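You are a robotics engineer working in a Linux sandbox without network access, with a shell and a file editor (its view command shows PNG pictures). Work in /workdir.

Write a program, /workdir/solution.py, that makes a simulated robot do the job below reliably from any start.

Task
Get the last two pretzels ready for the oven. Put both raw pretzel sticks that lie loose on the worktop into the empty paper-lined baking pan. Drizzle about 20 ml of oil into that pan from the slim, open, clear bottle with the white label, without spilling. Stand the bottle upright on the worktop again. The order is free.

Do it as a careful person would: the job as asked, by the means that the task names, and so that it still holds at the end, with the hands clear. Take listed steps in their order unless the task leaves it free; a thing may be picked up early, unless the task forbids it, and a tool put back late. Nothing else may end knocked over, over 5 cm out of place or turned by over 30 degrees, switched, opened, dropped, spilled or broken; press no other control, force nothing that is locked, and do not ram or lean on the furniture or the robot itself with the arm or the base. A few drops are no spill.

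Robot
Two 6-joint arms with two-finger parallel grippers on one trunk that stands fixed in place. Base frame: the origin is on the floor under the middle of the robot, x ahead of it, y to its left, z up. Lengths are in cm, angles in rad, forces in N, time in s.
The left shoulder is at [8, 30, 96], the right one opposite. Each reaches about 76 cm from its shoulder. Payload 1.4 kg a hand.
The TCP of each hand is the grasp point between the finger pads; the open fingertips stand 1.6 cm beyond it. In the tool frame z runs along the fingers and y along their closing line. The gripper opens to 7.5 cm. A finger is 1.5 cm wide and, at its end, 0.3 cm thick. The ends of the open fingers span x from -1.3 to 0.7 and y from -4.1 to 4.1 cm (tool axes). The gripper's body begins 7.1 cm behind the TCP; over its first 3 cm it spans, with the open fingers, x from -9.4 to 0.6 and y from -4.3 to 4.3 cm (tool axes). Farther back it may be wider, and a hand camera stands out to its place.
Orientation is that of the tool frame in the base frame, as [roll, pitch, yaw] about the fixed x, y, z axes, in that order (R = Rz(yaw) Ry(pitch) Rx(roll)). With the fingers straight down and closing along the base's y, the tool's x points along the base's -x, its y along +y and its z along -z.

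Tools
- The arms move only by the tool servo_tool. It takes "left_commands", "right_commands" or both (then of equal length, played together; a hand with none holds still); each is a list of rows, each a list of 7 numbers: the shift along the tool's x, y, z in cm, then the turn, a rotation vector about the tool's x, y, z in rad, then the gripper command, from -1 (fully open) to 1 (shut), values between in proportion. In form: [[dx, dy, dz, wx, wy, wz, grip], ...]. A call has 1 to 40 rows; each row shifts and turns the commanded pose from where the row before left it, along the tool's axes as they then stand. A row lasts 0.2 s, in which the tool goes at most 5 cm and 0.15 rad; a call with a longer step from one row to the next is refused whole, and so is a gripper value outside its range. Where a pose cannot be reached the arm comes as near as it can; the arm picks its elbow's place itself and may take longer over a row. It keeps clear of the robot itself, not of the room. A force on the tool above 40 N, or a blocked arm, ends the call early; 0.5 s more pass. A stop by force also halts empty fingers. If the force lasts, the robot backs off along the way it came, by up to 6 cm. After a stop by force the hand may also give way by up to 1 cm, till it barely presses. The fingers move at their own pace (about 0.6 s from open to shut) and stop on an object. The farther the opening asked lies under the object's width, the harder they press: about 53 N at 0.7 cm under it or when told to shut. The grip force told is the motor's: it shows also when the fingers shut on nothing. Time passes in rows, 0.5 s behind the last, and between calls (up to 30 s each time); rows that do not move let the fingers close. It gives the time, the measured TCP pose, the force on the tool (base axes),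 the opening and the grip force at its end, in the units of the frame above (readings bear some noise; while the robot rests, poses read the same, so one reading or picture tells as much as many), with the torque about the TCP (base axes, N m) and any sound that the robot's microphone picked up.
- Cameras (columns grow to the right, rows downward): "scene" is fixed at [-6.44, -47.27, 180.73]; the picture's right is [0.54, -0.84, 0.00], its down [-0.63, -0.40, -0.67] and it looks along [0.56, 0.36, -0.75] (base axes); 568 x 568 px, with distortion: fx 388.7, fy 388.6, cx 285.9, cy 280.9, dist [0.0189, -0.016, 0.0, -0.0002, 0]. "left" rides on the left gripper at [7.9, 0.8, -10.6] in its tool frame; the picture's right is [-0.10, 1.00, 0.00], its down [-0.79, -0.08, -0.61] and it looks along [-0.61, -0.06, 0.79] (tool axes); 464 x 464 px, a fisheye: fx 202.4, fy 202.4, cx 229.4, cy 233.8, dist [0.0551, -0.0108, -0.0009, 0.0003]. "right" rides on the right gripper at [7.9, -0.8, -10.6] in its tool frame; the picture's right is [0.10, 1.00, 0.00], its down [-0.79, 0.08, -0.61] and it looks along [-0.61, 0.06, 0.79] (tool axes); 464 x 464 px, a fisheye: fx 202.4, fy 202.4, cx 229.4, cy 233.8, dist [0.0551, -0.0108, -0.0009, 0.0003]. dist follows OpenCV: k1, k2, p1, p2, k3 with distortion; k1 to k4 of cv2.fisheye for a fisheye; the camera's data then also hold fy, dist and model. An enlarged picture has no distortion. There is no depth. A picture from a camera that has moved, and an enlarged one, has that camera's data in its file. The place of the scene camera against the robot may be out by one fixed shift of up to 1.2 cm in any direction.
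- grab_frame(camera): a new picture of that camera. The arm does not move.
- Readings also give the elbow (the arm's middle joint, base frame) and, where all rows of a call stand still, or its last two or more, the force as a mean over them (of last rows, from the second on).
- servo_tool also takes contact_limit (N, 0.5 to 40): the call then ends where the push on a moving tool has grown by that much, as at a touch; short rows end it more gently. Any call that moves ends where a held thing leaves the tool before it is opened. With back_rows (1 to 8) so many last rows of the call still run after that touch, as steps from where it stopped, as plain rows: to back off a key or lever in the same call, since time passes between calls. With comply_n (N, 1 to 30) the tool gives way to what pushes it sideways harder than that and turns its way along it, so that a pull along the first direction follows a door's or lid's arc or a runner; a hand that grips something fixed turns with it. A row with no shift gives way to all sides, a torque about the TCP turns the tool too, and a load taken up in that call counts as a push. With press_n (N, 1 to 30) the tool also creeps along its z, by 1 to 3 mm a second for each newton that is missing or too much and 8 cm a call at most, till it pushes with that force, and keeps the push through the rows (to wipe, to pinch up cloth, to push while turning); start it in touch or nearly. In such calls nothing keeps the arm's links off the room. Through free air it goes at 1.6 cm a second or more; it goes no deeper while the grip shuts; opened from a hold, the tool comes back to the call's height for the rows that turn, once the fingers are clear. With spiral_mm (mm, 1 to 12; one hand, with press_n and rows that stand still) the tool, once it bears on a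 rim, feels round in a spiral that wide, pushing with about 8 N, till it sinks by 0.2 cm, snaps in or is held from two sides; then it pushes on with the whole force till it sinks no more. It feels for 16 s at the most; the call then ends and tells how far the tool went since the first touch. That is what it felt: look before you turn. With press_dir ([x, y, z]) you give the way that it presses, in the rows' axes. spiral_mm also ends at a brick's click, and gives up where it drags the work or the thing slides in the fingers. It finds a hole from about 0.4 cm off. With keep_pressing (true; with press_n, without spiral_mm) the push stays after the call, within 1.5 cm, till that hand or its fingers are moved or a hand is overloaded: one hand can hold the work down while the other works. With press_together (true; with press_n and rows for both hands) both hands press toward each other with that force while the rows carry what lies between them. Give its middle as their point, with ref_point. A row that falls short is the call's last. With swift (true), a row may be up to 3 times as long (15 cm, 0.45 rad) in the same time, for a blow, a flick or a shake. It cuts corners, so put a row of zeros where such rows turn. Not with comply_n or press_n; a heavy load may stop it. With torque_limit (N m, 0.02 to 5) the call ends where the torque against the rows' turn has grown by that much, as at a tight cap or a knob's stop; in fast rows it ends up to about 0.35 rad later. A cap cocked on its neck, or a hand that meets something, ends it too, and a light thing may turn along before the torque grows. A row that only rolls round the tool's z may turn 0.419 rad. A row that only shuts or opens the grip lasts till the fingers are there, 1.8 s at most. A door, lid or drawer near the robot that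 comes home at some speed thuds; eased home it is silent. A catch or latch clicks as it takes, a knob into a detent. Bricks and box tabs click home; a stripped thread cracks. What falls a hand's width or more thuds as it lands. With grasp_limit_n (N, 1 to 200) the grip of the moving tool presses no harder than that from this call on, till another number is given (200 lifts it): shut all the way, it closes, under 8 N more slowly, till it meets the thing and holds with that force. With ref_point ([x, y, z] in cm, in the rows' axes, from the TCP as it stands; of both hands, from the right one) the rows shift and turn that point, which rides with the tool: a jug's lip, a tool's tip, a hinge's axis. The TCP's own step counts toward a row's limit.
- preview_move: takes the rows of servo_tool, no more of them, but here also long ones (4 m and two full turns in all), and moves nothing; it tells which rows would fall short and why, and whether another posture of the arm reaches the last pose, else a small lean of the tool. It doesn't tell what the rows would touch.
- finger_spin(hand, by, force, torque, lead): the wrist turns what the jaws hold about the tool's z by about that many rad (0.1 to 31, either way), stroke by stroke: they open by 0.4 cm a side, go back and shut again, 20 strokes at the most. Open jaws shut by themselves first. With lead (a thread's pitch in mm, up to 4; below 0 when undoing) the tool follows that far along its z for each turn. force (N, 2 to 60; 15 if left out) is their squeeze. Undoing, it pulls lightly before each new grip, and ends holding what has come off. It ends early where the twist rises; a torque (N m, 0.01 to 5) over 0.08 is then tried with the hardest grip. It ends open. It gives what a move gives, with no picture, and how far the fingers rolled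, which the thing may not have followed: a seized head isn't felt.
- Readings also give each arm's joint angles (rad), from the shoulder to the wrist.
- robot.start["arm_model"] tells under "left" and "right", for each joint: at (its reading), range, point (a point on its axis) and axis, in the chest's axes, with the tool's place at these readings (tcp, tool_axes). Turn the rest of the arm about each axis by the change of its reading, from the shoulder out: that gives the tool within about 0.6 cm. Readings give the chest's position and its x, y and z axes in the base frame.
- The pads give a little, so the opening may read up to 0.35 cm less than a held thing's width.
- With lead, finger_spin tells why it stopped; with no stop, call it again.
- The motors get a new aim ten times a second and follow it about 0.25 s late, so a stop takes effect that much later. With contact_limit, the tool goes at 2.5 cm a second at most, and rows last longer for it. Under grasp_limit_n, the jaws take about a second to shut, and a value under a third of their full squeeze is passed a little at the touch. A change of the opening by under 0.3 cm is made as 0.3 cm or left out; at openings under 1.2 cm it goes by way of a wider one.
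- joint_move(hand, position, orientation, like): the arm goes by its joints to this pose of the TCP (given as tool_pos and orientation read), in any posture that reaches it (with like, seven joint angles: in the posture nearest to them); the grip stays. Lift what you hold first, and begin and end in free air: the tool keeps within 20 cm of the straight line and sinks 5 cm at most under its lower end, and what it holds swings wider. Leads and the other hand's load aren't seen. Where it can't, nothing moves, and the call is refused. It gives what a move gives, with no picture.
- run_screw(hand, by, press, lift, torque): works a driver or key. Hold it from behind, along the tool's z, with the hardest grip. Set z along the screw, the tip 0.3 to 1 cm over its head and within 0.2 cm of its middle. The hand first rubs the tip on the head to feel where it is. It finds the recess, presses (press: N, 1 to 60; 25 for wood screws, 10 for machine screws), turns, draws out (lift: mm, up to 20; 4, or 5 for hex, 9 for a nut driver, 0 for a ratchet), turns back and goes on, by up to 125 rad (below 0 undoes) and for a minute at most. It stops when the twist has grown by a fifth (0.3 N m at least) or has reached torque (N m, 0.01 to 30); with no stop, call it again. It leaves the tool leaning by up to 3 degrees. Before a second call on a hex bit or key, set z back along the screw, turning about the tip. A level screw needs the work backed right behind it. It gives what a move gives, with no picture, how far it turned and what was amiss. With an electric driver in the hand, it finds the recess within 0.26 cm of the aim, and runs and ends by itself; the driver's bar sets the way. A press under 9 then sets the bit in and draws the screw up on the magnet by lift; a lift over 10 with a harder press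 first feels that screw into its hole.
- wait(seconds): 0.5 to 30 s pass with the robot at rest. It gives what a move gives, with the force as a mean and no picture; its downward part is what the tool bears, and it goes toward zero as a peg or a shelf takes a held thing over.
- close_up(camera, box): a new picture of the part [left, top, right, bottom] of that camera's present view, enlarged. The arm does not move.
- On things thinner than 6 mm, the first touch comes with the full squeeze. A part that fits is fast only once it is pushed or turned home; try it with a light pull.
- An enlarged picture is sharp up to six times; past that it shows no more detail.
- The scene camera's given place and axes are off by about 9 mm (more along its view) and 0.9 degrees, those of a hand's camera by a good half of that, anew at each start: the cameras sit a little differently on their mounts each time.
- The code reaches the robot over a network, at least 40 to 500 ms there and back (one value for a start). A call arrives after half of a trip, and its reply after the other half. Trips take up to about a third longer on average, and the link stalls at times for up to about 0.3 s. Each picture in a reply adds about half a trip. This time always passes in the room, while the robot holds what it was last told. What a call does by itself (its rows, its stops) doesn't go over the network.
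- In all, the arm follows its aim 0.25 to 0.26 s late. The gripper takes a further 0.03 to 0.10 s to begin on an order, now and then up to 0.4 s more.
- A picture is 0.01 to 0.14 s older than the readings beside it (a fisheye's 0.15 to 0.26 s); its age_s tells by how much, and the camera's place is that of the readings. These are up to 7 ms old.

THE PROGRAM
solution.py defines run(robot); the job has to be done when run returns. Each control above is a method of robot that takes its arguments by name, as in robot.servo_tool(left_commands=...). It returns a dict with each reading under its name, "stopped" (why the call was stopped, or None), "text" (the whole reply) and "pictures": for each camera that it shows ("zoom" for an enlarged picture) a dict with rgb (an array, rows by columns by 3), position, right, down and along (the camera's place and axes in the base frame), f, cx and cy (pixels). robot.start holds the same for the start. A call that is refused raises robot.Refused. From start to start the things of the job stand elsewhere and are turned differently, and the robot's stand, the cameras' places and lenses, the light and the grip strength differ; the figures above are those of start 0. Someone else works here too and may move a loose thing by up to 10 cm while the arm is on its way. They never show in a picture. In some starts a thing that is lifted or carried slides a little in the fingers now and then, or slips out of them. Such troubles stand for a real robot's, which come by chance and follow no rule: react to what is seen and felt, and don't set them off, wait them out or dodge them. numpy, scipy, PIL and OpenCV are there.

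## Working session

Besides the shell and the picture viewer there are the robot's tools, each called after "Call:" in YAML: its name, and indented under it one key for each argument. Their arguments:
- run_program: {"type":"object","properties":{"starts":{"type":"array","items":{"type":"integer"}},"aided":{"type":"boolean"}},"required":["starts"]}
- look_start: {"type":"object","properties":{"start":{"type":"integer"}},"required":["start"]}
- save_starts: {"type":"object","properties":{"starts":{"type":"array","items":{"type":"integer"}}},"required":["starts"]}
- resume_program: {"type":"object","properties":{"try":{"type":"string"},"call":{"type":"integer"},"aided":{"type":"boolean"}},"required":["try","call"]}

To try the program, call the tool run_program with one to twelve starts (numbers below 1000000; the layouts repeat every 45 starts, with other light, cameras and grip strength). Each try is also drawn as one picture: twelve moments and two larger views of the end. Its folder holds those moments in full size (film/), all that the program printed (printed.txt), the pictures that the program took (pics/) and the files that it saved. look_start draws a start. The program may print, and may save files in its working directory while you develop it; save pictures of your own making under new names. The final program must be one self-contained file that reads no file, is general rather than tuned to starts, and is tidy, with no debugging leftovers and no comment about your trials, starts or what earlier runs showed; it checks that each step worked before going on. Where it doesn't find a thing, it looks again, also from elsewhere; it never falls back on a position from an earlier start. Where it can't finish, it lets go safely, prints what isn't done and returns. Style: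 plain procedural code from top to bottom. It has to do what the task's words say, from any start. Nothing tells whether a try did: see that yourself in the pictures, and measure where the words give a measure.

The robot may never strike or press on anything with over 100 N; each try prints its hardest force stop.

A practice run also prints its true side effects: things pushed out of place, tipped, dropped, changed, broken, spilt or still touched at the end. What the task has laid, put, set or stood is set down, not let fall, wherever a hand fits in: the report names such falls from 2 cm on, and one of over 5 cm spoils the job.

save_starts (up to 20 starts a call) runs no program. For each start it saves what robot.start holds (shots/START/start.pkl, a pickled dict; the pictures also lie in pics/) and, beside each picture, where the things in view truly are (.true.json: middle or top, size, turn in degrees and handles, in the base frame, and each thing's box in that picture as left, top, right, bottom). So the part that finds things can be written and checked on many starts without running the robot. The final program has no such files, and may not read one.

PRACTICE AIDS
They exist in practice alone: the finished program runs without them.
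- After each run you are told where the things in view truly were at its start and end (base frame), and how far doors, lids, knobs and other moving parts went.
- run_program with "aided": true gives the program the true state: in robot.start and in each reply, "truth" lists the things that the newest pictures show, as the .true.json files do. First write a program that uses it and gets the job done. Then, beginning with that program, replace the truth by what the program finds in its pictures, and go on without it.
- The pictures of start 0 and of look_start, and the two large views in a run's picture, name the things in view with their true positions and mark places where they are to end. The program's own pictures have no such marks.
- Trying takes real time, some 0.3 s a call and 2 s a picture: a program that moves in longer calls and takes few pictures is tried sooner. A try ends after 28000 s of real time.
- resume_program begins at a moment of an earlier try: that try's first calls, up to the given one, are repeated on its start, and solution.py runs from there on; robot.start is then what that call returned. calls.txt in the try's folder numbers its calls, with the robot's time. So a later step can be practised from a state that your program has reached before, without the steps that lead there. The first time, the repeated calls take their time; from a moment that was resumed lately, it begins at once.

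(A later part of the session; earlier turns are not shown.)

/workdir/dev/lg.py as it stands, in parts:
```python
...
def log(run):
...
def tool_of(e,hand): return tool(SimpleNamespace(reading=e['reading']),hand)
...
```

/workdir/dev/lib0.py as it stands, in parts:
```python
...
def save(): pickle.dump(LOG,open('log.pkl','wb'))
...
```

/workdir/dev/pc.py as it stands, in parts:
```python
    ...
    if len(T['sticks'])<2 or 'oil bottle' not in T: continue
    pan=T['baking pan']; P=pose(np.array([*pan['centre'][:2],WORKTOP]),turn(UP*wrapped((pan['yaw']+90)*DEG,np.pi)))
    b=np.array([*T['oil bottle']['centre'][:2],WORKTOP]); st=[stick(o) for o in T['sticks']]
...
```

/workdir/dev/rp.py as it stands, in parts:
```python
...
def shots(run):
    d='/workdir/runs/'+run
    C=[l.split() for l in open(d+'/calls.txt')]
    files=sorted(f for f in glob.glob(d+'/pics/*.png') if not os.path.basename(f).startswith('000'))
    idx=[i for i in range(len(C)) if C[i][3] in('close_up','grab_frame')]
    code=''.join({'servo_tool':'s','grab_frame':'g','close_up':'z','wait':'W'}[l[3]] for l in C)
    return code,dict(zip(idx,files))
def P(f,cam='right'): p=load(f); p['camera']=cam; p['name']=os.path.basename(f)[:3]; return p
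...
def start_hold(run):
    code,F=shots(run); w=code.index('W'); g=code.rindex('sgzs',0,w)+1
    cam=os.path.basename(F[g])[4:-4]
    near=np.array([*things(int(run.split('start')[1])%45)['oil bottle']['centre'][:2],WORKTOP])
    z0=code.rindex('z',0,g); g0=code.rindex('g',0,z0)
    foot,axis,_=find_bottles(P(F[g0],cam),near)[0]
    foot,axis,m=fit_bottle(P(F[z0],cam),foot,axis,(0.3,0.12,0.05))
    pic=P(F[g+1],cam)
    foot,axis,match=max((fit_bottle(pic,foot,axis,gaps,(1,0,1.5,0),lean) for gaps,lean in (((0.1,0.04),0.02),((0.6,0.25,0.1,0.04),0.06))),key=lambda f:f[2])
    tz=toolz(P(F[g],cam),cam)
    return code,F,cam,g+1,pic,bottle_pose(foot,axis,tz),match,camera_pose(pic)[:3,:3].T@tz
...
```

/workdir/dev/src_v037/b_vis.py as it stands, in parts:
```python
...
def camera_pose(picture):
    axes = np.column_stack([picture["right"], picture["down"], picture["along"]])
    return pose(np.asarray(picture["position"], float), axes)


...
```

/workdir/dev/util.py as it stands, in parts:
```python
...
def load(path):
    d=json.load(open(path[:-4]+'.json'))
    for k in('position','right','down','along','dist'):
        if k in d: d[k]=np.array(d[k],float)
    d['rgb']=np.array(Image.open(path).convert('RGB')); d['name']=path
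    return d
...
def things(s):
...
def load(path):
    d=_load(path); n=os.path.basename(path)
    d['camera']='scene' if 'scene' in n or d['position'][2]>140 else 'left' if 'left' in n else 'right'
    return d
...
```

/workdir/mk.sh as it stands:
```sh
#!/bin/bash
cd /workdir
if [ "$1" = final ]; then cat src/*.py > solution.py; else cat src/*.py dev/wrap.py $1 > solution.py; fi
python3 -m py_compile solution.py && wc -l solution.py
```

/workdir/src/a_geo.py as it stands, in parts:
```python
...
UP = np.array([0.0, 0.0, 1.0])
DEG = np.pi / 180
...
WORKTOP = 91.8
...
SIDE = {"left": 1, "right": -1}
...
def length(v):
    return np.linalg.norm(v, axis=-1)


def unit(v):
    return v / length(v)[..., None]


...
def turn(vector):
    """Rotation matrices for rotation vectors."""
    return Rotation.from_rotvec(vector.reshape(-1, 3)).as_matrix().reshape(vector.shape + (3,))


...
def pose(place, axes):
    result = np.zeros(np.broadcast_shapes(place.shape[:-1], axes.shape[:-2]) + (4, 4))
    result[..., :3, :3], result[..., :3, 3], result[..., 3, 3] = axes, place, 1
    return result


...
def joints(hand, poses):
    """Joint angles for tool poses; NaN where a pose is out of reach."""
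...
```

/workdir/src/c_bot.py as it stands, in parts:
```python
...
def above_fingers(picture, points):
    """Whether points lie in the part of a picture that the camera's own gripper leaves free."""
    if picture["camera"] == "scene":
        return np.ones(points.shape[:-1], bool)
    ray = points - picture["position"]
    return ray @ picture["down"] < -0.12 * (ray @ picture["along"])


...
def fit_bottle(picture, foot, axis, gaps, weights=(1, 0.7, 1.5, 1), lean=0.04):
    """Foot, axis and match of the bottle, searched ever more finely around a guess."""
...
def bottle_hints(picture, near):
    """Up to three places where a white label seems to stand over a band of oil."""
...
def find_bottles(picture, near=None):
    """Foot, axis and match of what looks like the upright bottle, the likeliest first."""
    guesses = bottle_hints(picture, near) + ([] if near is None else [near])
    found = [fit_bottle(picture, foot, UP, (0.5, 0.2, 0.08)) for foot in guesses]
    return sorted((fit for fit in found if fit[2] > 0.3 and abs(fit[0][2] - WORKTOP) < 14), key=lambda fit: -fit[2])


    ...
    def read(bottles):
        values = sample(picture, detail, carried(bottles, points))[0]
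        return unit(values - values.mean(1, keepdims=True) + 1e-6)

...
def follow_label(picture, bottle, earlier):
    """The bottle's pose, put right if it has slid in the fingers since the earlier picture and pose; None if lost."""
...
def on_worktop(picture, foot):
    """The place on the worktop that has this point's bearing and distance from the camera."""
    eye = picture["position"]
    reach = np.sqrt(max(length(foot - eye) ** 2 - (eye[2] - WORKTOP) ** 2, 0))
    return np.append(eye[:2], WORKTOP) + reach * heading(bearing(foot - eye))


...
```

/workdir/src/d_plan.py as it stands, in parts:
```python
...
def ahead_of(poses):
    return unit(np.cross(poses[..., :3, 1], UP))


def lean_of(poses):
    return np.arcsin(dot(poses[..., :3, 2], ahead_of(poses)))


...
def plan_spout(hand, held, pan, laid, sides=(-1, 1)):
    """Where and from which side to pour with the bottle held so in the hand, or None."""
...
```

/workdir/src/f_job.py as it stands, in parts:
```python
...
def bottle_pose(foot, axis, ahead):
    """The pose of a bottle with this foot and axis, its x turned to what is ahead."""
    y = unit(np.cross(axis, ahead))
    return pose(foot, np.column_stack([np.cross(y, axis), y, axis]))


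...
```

```bash
cd /workdir/dev; cat > pe.py <<'E'
from lg import *
rows=[]
for run in sorted(d.split('/')[-2] for p in sys.argv[1:] for d in glob.glob('/workdir/runs/%s/log.pkl'%p)):
    L=log(run); T=things(int(run.split('start')[1])%45); paper=T.get('parchment sheet')
    O=[e for e in L if e['f']=='order']; by=lambda e:[b for b in e['by'] if b not in('follow','persist')][-2:]
    pd=[e for e in L if e['f']=='put_down']
    if not pd or not paper: continue
    e=pd[0]; hand,low=e['a'][1],e['a'][2]; n=e['n']
    def rel(x):
        Tt=tool_of(x,hand); st=[t for t in x['r'].get('truth',[]) if t['name']=='pretzel stick']
        if not st: return None,None
        t=min(st,key=lambda t:length(np.array(t['centre'])-Tt[:3,3])); A=np.array([ahead_of(Tt),np.cross(UP,ahead_of(Tt)),UP])
        return A@(np.array(t['centre'])-Tt[:3,3]),t
    pick=[x for x in O[:n] if by(x)[-1]=='pick_stick'][-1]; arc=[x for x in O[:n] if by(x)==['put_down','glide']][0]; fer=[x for x in O[:n] if by(x)[-1]=='ferry'][-1]
    pp=[t for x in O[n-1:n+4] for t in x['r'].get('truth',[]) if t['name']=='parchment sheet']
    if not pp: continue
    A=np.array([ahead_of(low),np.cross(UP,ahead_of(low))]); sh=A@(np.array(pp[-1]['centre'])-paper['centre'])
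    p,f,a=rel(pick)[0],rel(fer)[0],rel(arc)[0]
    if p is None or a is None or f is None: continue
    rows.append([*sh,*p,*f,*a,lean_of(low)/DEG,np.arcsin(low[2,1])/DEG,pick['r'][hand+'_opening'],arc['r'][hand+'_opening'],int(run[:3]),int(run.split('start')[1])])
    t=rel(arc)[1]
R=np.array(rows); np.save('/tmp/R.npy',R); print({k:v for k,v in t.items()})
for r in R[np.argsort(R[:,0])]: print('sh%5.1f%5.1f pick%5.1f%5.1f fer%5.1f%5.1f%5.1f arc%5.1f%5.1f%5.1f lean%3.0f cant%4.0f op%.1f %.1f %d_%d'%(*r[:4],*r[5:],))
E
python3 pe.py '037*' '038*' '039*' '041*' '042*' '043*' '045*' | cut -c1-400
```

```text
{'name': 'pretzel stick', 'centre': [50.3, -11.7, 98.2], 'corners': [[55.5, -8.7, 97.6], [54.4, -6.9, 97.4], [45.3, -13.2, 95.1], [46.3, -15.1, 95.3]], 'top_z': 102.7}
sh -3.9  0.3 pick -2.1  0.1 fer  1.1 -0.1 -5.3 arc  1.3 -0.3 -4.9 lean 39 cant  -2 op2.4 1.3 39_108
sh -3.2  0.3 pick -1.6  0.1 fer  1.3  0.1 -4.8 arc  1.3  0.0 -4.5 lean 39 cant  -2 op2.4 1.3 38_108
sh -3.1 -0.1 pick -3.0 -0.2 fer  0.2  0.0 -6.4 arc -0.2  0.1 -5.5 lean 39 cant  -2 op2.5 1.5 37_120
sh -3.1  0.1 pick -2.9  0.2 fer  0.2 -0.0 -5.4 arc  0.1 -0.2 -4.9 lean 39 cant  -2 op2.4 1.6 37_108
sh -3.1  0.5 pick -1.0 -0.0 fer  1.0  0.3 -4.1 arc  1.1  0.2 -3.8 lean 39 cant  -1 op2.4 1.2 43_5774
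sh -3.0 -0.2 pick -1.8 -0.1 fer  2.0  0.4 -5.2 arc  2.1  0.4 -4.8 lean 39 cant  -1 op2.0 1.1 41_1593
sh -2.9  0.7 pick -1.6  0.2 fer  0.6  0.4 -4.1 arc  0.8  0.4 -3.8 lean 39 cant  -2 op2.4 1.3 45_4514
sh -2.8  0.5 pick -2.3  0.4 fer  0.5  0.2 -4.9 arc  0.7  0.1 -4.7 lean 34 cant  -3 op2.4 1.3 37_180
sh -2.8  0.6 pick -2.0  0.3 fer  0.9  0.1 -4.8 arc  0.9  0.1 -4.5 lean 34 cant  -3 op2.2 1.4 39_180
sh -2.7 -0.2 pick -1.2 -0.1 fer  0.9 -0.0 -4.3 arc  1.5  0.1 -4.4 lean 39 cant  -2 op2.4 1.3 39_153
sh -2.6 -0.8 pick -1.2 -0.6 fer  0.8  1.2 -5.1 arc  0.9  1.3 -5.0 lean 40 cant  19 op2.3 1.5 45_4512
sh -1.2 -0.6 pick -0.4 -0.3 fer  1.7 -0.3 -4.3 arc  1.9 -0.2 -4.3 lean 35 cant -36 op2.1 1.4 45_4506
sh -1.2  1.0 pick -1.7 -0.2 fer  0.3  0.3 -5.2 arc  0.6  0.3 -5.0 lean 39 cant  -2 op2.2 1.2 39_120
sh -0.8 -0.3 pick -0.8 -0.2 fer  1.2 -0.4 -4.5 arc  1.4 -0.2 -4.6 lean 34 cant -30 op2.3 1.2 37_231
sh -0.5  0.0 pick -0.6 -0.5 fer  0.8  0.2 -4.0 arc  1.1  0.1 -4.1 lean 34 cant   0 op2.1 1.4 45_17913
sh -0.2  0.2 pick  0.8  0.2 fer  0.7  0.9 -1.9 arc  0.8  0.7 -1.8 lean 34 cant  -5 op2.2 1.5 45_4532
sh -0.2 -0.6 pick  0.2 -0.3 fer  1.4 -0.5 -1.7 arc  1.3 -0.5 -1.9 lean 13 cant  14 op2.4 1.6 37_86
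sh -0.1 -0.1 pick  0.4  0.0 fer  0.4  0.5 -1.8 arc  0.6  0.6 -1.9 lean 34 cant  -2 op2.4 1.2 43_7727
sh -0.0 -0.1 pick  0.4  0.1 fer  0.3  0.5 -1.8 arc  0.5  0.4 -1.9 lean 34 cant  -2 op2.4 1.3 41_7727
sh  0.0 -1.6 pick  0.1 -0.3 fer  1.3 -0.5 -1.8 arc  1.2 -0.5 -2.0 lean 13 cant  14 op2.4 1.6 38_86
sh  0.2  0.1 pick -0.3 -0.4 fer  0.7 -1.4 -1.8 arc  0.6 -1.2 -1.8 lean 40 cant -20 op2.1 1.4 37_254
sh  0.2 -1.4 pick -0.2 -0.4 fer  0.7 -0.5 -2.3 arc  0.6 -0.4 -2.5 lean 11 cant   8 op2.4 1.6 37_83
sh  0.2  0.7 pick -0.9  0.3 fer  1.0  0.4 -3.8 arc  1.2  0.4 -4.2 lean 34 cant  -3 op2.4 1.3 38_180
sh  0.2 -0.7 pick -0.1 -0.1 fer  0.7 -0.6 -1.6 arc  0.7 -0.6 -1.6 lean 38 cant  24 op2.5 1.5 37_81
sh  0.2 -0.4 pick -1.0 -0.7 fer -0.1 -0.3 -2.7 arc -0.2 -0.4 -2.9 lean  6 cant   7 op2.2 1.8 41_4234
sh  0.2  1.8 pick  1.1  0.9 fer  0.8  1.2 -1.8 arc  0.9  1.0 -1.8 lean 34 cant  -3 op2.0 1.3 38_141
sh  0.3  1.9 pick  0.2  0.1 fer  0.8  0.8 -3.0 arc  1.1  0.6 -3.1 lean 39 cant  -3 op2.1 1.3 38_254
sh  0.3  1.8 pick  0.6  0.7 fer  0.5  1.3 -2.3 arc  0.6  1.1 -2.4 lean 34 cant  -2 op2.1 1.3 38_321
sh  0.3 -0.0 pick  1.1  0.1 fer  0.7  0.5 -1.6 arc  0.9  0.4 -1.6 lean 34 cant  -2 op2.1 1.4 37_77
sh  0.3 -0.6 pick -0.8 -0.7 fer  0.0 -0.3 -2.7 arc -0.1 -0.3 -2.8 lean  6 cant   7 op2.2 1.8 43_4234
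sh  0.3  1.8 pick  1.0  0.9 fer  0.9  1.2 -1.9 arc  0.9  1.0 -2.0 lean 34 cant  -3 op2.2 1.4 37_141
sh  0.3 -0.2 pick  0.9 -0.4 fer  1.5  0.2 -2.5 arc  1.8  0.1 -2.5 lean 42 cant -15 op2.2 1.4 45_4510
sh  0.4  0.7 pick -0.1  0.1 fer  0.8  0.5 -2.6 arc  1.0  0.4 -2.5 lean 39 cant  -2 op2.4 1.5 45_862462
sh  0.4  1.9 pick  1.0  0.7 fer  0.8  1.1 -1.9 arc  0.9  0.9 -2.1 lean 34 cant  -3 op2.3 1.2 39_321
sh  0.5  2.7 pick  0.8  0.7 fer  0.5  1.2 -2.1 arc  0.7  1.3 -2.4 lean 34 cant  -3 op2.2 0.5 37_321
sh  0.6 -0.1 pick  1.0  0.0 fer  0.7  0.8 -1.7 arc  0.8  0.8 -1.7 lean 34 cant  -3 op2.4 1.3 38_77
sh  0.7  0.0 pick  1.0  0.1 fer  0.7  1.0 -1.7 arc  0.9  0.9 -1.7 lean 34 cant  -3 op2.1 1.4 39_77
sh  0.8  2.3 pick  0.2 -0.0 fer  1.0  0.8 -3.0 arc  1.3  0.7 -3.2 lean 39 cant  -4 op1.9 1.2 39_164
sh  1.0 -1.7 pick -0.2 -0.4 fer  0.8 -0.7 -2.2 arc  0.6 -0.5 -2.5 lean 11 cant   8 op2.6 1.8 38_83
sh  1.1  2.4 pick -0.2  0.2 fer  0.4  0.7 -3.1 arc  0.6  0.6 -3.4 lean 39 cant  -4 op2.1 1.0 38_164
sh  1.2 -0.0 pick -0.1  0.1 fer  1.0  0.4 -4.3 arc  1.3  0.3 -4.4 lean 39 cant  -3 op2.3 1.2 38_120
sh  1.4  2.7 pick  1.4  0.4 fer  1.2  1.0 -2.2 arc  1.3  0.9 -2.2 lean 34 cant  -3 op1.9 1.2 38_231
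sh  1.8 -1.4 pick -0.1 -0.2 fer  0.7 -0.5 -1.7 arc  0.6 -0.4 -1.8 lean 38 cant  24 op2.5 1.5 38_81
sh  2.1  0.8 pick  1.0 -0.4 fer  1.5 -0.9 -2.5 arc  1.3 -0.9 -2.5 lean 37 cant  25 op2.1 1.4 37_164
sh  2.9  2.7 pick -0.2  0.3 fer  0.4  0.7 -3.2 arc  0.4  0.4 -3.4 lean 34 cant  -6 op1.9 1.2 45_88859
sh  4.0 -2.3 pick  0.1 -0.5 fer  0.6  0.2 -3.5 arc  0.6  0.5 -3.8 lean 34 cant   4 op2.5 1.4 45_460293
sh  4.1  3.3 pick  1.5  0.3 fer  1.0  0.8 -2.6 arc  1.0  0.7 -2.8 lean 34 cant  -3 op1.9 1.1 39_231
```

```bash
cd /workdir/dev; python3 - <<'E'
from rp import *
for r in ('862462','88859','17913','460293','489139'):
    print(r,shots('044_start'+r)[0][60:])
E
(for s in 862462 88859 17913 460293 489139 952862; do python3 rp.py 1 044_start$s 2>&1 | tail -1 | cut -c1-330; done > /tmp/a.txt &  for s in 654944 29134 531695 816383 557085 564579; do python3 rp.py 1 044_start$s 2>&1 | tail -1 | cut -c1-330; done > /tmp/b.txt; wait); cat /tmp/a.txt /tmp/b.txt
```

```text
862462 gsgsgggsgzsgggsgzsgggsgggsgzssgzssgzssgzsssgzszszszszsssssgzsgggsgzssgzssgzssgzsssgzszszgsgsgsWzsWzsWzsWzgssWzgssWzgssWzgssWzgssWzgssWzgssWzgssWzgssWzgssWzgssWzsszszszsssssgzs
88859 sgsgsgggsgzssgsgggsgzssgsgggsgzssgsgggsgzssgsgggsgzssgsgggsgggsgzssgzssgzssgzsssgzszszgggsgsgsWzsWzsWzsWzggssWzgggssWzgggssWzgggssWzgggssWzgggssWzgggssWzgggssWzgggssWzgggssWzsszszszsssssgzs
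17913 gsgggsgggsgzssgzssgzssgzsssgzszszszszsssssgzsgggsgzssgzssgzssgzsssgzszszgsgsgWzsWzsWzsWzgssWzgssWzgssWzgggssWzgssWzgssWzgssWzgssWzgssWzsszszszsssssgzs
460293 sgsgggsgggsgzssgzssgzssgzzzsssgzszszgsgsgsWzsWzsWzsWzgssWzgssWzgssWzgssWzgssWzgssWzgssWzgssWzgssWzgssWzgssWzsszszszsssssgzs
489139 ssgsgsgggsgggsgzssgzssgzzzssgzzzsssgzszszgsgsgsWzsWzsWzsWzgssWzgssWzgssWzgssWzgssWzgssWzgssWzgssWzgssWzgssWzsszszszsssssgzs
044_start862462 1 S(0.3,-0.00,-0.6) UP 80:94.5 76:93.9 96.8 62:97.7 96.3 94.9 92.4 87.5 81.8 80.5 S(1.1,0.00,-0.4) 80.4 79.6 79.1 78.8 78.1 S(1.7,-0.00,-0.4)
044_start88859 1 UP 80:90.2 76:88.4 88.1 62:88.1 88.0 87.0 82.3 78.6 S(-0.2,-0.00,-0.0) 76.7 74.0 71.0 70.7 69.9 S(-0.3,-0.00,-0.0) 68.5 S(0.2,-0.00,-0.2)
044_start17913 1 S(-0.1,-0.00,0.0) UP S(-0.1,-0.00,0.0) 79:95.9 76:95.2 95.7 62:95.6 94.5 92.1 89.0 86.0 83.8 80.7 78.4 77.0 75.3 S(0.2,-0.00,-0.0)
044_start460293 1 UP 78:70.2 74:70.6 66:73.3 61:73.5 S(-0.2,0.00,0.0) 71.7 71.8 68.5 65.9 62.0 S(-0.4,0.00,0.0) 57.6 56.8 56.0 55.2 54.8 53.5
044_start489139 1 S(0.6,0.00,-0.5) UP 80:97.6 76:95.9 96.3 62:96.6 96.0 91.6 87.0 82.5 82.0 79.9 S(1.0,0.00,-0.5) 78.4 77.3 77.2 76.2 S(1.4,0.00,-0.6)
044_start952862 1 UP 80:80.6 76:80.6 82.2 62:83.1 81.6 77.9 71.1 66.7 65.7 65.1 63.9 S(0.1,0.00,0.1) 60.8 S(0.4,0.00,-0.1) S(0.6,0.00,-0.4)
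044_start654944 1 UP 79:88.4 75:86.7 88.9 62:88.9 87.3 86.2 81.4 75.6 72.7 71.3 69.8 69.4
044_start29134 1 UP 80:79.0 75:78.3 79.4 62:79.5 79.3 77.4 71.5 66.3 62.1 61.1 60.8 60.8
044_start531695 1 UP 77:131.7 75:128.6 123.3 62:117.8 124.8 125.3 124.5 120.7 114.9 110.7 108.5 107.3 105.7 104.3
044_start816383 1 UP 77:99.6 75:98.2 98.0 62:98.8 98.1 96.1 91.1 89.5 87.4 84.4 80.7 79.7 S(0.2,-0.00,0.0) 78.0
044_start557085 1 UP 80:90.1 76:89.3 89.9 62:90.2 89.9 87.9 83.6 78.4 74.7 72.8 72.3 71.4 71.2
044_start564579 1 UP 79:45.7 75:47.6 51.2 62:53.6 50.2 47.3 43.9 42.0 38.2 36.0 34.3 32.9 30.0
```

```bash
cd /workdir/dev; cat > pf.py <<'E'
from rp import *
code,F=shots('044_start88859'); ims=[]
import re
idx=[m.end()-1 for m in re.finditer('gggsgzssg',code)][2:]
near=np.array([49.2,-35,WORKTOP])
for i in idx:
    p=load(F[i]); h=bottle_hints(p,near); f=find_bottles(p,near)
    q=load(F[i-4]); fq=find_bottles(q,near); 
    z=P(F[i-3],q['camera']); r=fit_bottle(z,fq[0][0],fq[0][1],(0.3,0.12,0.05)) if fq else None
    print(os.path.basename(F[i]),p['position'],'hints',len(h),[(x[0].round(1).tolist(),round(x[2],2)) for x in f],'face',on_worktop(q,r[0]) if r else None,'%.2f'%r[2])
    ims.append(p['rgb'])
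put(ims,3)
E
python3 pf.py
```

```text
094_right.png [ 45.1  -1.5 106.1] hints 0 [] face [ 49.3 -36.   91.8] 0.65
105_right.png [ 45.3  -0.  105.6] hints 0 [] face [ 49.5 -35.7  91.8] 0.63
116_right.png [ 38.4   0.7 106.2] hints 0 [] face [ 49.9 -36.   91.8] 0.65
127_right.png [ 44.6  -2.1 105. ] hints 0 [] face [ 49.6 -35.9  91.8] 0.63
138_right.png [ 44.9  -1.6 105. ] hints 0 [] face [ 49.5 -35.9  91.8] 0.65
152_right.png [ 25.6 -37.3 100. ] hints 3 [([48.6, -35.6, 91.2], 0.72), ([48.6, -35.7, 91.2], 0.71), ([65.2, -49.4, 91.1], 0.35)] face [ 49.5 -35.7  91.8] 0.63
```

View /tmp/m.png

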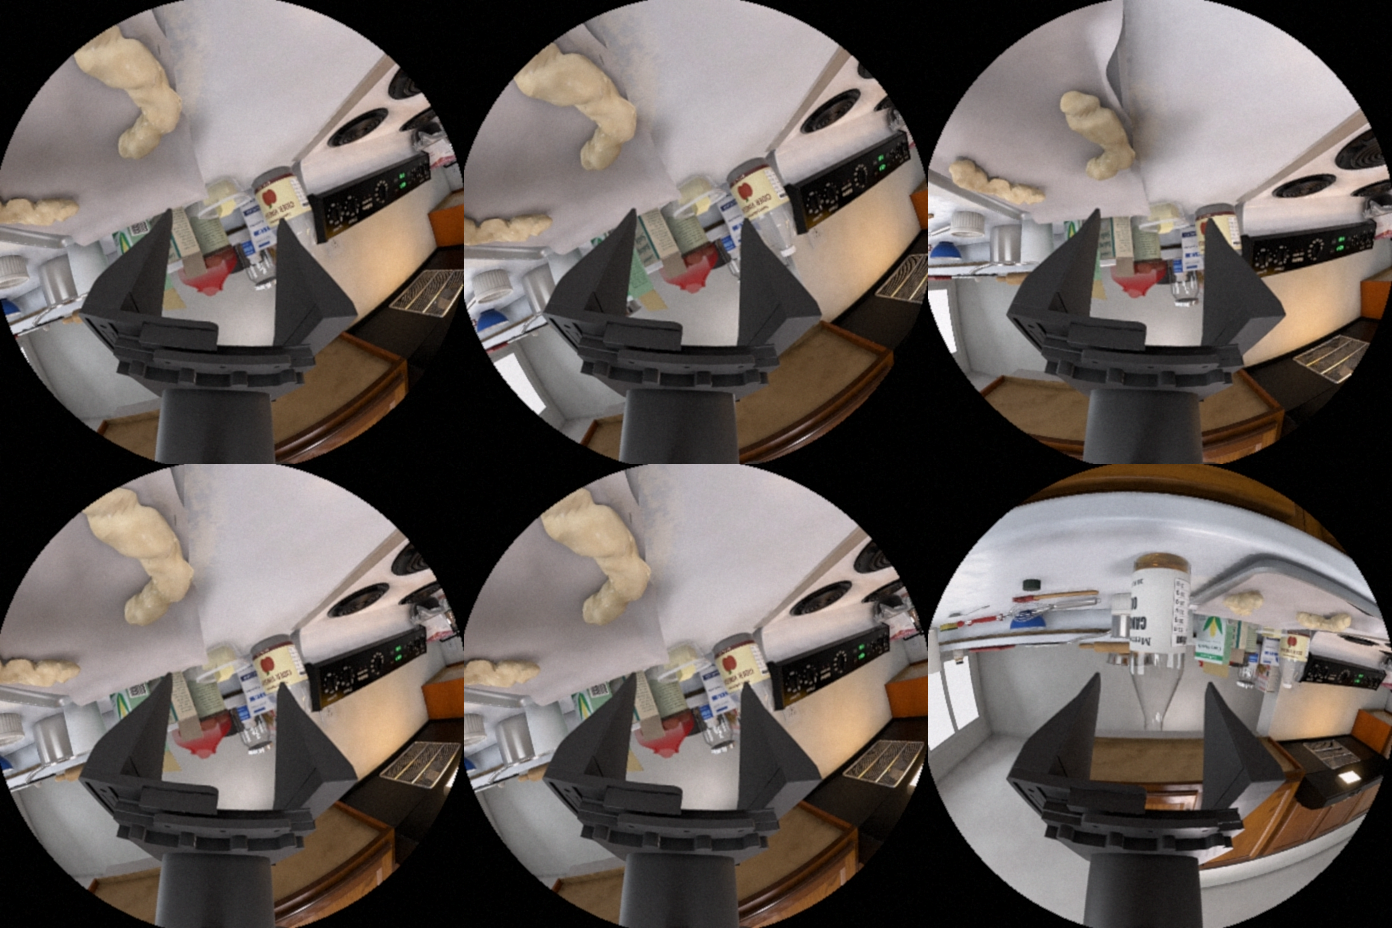

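```bash
cd /workdir/dev; cat > pg.py <<'E'
from rp import *
def tcp(p):
    s=SIDE[p['camera']]; C=camera_pose(p)
    R=np.column_stack([unit(np.array(a)) for a in ([-0.10*s,1,0],[-0.79,-0.08*s,-0.61],[-0.61,-0.06*s,0.79])])
    return C@np.linalg.inv(pose(np.array([7.9,0.8*s,-10.6]),R))
ims=[]
for run in sys.argv[1:]:
    code,F=shots(run); T=things(int(run.split('start')[1])%45); g=code.index('gzszszszszsssss')
    cam=os.path.basename(F[g])[4:-4]; near=np.array([*T['oil bottle']['centre'][:2],WORKTOP])
    z0=code.rindex('z',0,g); g0=code.rindex('g',0,z0)
    foot,axis,_=find_bottles(P(F[g0],cam),near)[0]; foot,axis,m=fit_bottle(P(F[z0],cam),foot,axis,(0.3,0.12,0.05))
    pic=P(F[g+1],cam)
    foot,axis,match=max((fit_bottle(pic,foot,axis,gaps,(1,0,1.5,0),lean) for gaps,lean in (((0.1,0.04),0.02),((0.6,0.25,0.1,0.04),0.06))),key=lambda f:f[2])
    t=tcp(P(F[g],cam)); home=bottle_pose(foot,axis,t[:3,2]); held=np.linalg.inv(t)@home
    print(run,cam,'tcp',t[:3,3],'joints',joints(cam,t).round(2).tolist(),'foot',foot,axis.round(2).tolist(),'match %.2f'%match,'held',held[:3,3])
    pan=T['baking pan']; Pn=pose(np.array([*pan['centre'][:2],WORKTOP]),turn(UP*(pan['yaw']+90)*DEG))
    print(' spout',plan_spout(cam,held,Pn,[]))
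    seen=(pic,home); ims.append(pic['rgb'])
    for i in (g+3,g+5,g+7,g+9):
        p=P(F[i],cam); exp=camera_pose(p)@np.linalg.inv(camera_pose(seen[0]))@seen[1]; b=follow_label(p,exp,seen)
        print('  ',p['position'],exp[:3,3],None if b is None else (np.linalg.inv(exp)@b)[:3,3]); ims.append(p['rgb'])
        if b is not None and b is not exp: seen=p,b
    print(open('/workdir/runs/'+run+'/calls.txt').read().split('\n')[g-1:g+10])
put(ims,5,size=280)
E
python3 pg.py 044_start862462 044_start17913
```

```text
044_start862462 right tcp [ 56.6 -41.8  99.4] joints [-0.36, 0.26, 1.92, -0.2, 0.45, -0.14] foot [ 56.6 -41.7  91.9] [0.02, -0.05, 1.0] match 0.61 held [ 7.  -0.2  2.7]
 spout namespace(spot=array([ 47.8, -16.7,  91.8]), side=np.int64(1), azimuth=np.float64(0.09779624505430862))
   [ 43.8 -43.7 100. ] [ 56.2 -41.5  95.6] None
   [ 43.7 -43.7 100.9] [ 56.2 -41.6  96.7] None
   [ 43.9 -43.8 101.3] [ 56.5 -41.7  97.4] None
   [ 44.  -43.8 101.5] [ 56.6 -41.7  97.6] None
['103 169.3 s servo_tool', '104 169.5 s grab_frame', '105 169.8 s close_up', '106 171.9 s servo_tool', '107 172.1 s close_up', '108 176.1 s servo_tool', '109 176.3 s close_up', '110 180.5 s servo_tool', '111 180.7 s close_up', '112 184.4 s servo_tool', '113 184.6 s close_up']
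044_start17913 right tcp [ 56.8 -41.2 100.4] joints [-0.36, 0.25, 1.92, -0.22, 0.48, -0.13] foot [ 55.1 -41.4  92.6] [-0.02, -0.06, 1.0] match 0.66 held [ 7.9 -0.4  0.9]
 spout namespace(spot=array([ 50. , -18. ,  91.8]), side=np.int64(-1), azimuth=np.float64(0.47569155939024493))
   [ 44.  -43.4 100.8] [ 54.6 -41.3  96.7] None
   [ 44.3 -43.5 101.4] [ 54.9 -41.4  97.4] None
   [ 44.4 -43.5 102.3] [ 55.2 -41.5  98.6] None
   [ 44.4 -43.5 102.3] [ 55.2 -41.5  98.6] None
['87 173.7 s servo_tool', '88 174.2 s grab_frame', '89 174.8 s close_up', '90 177.8 s servo_tool', '91 178.2 s close_up', '92 182.9 s servo_tool', '93 183.4 s close_up', '94 187.9 s servo_tool', '95 188.3 s close_up', '96 192.8 s servo_tool', '97 193.2 s close_up']
```

View /tmp/m.png

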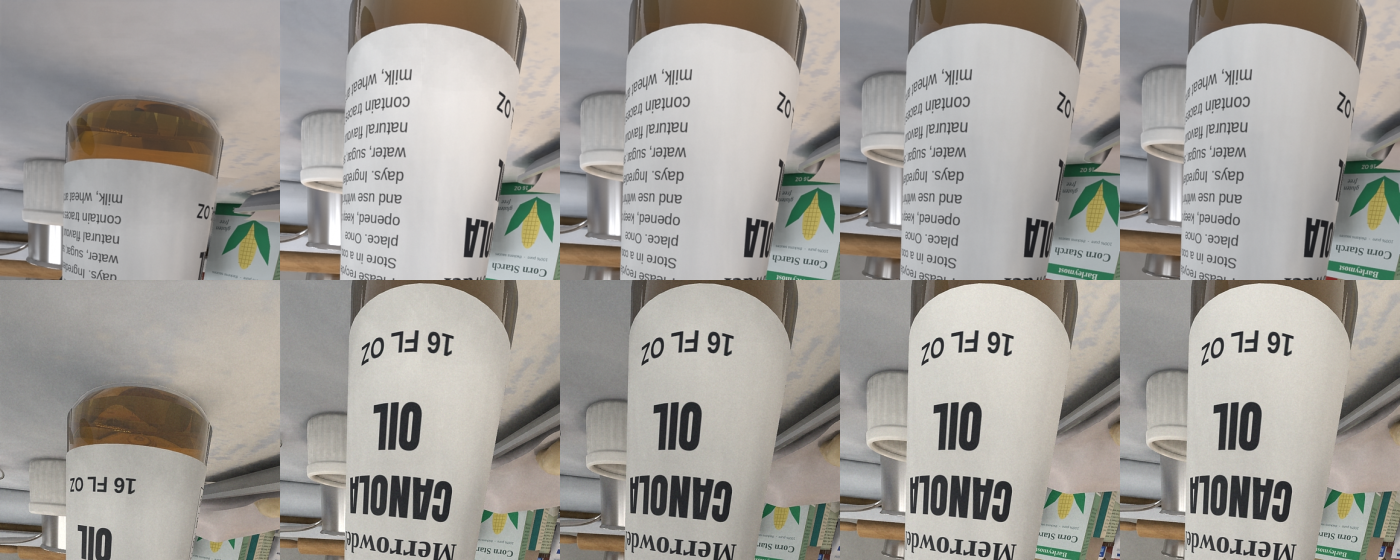

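```bash
cd /workdir; ./mk.sh final; python3 dev/unused.py; cp solution.py dev/solution_v046.py; python3 -c "
import random
random.seed(46)
s=[];L=set()
while len(s)<12:
    n=random.randrange(10000,999999)
    if n%45 not in L: s.append(n); L.add(n%45)
print(s,[n%45 for n in s])"
```

```text
1637 solution.py
unused top ['run']
dups []
long []
[941416, 90093, 429424, 51902, 627212, 625411, 911551, 940702, 249640, 550768, 169349, 622085] [16, 3, 34, 17, 2, 1, 31, 22, 25, 13, 14, 5]
```

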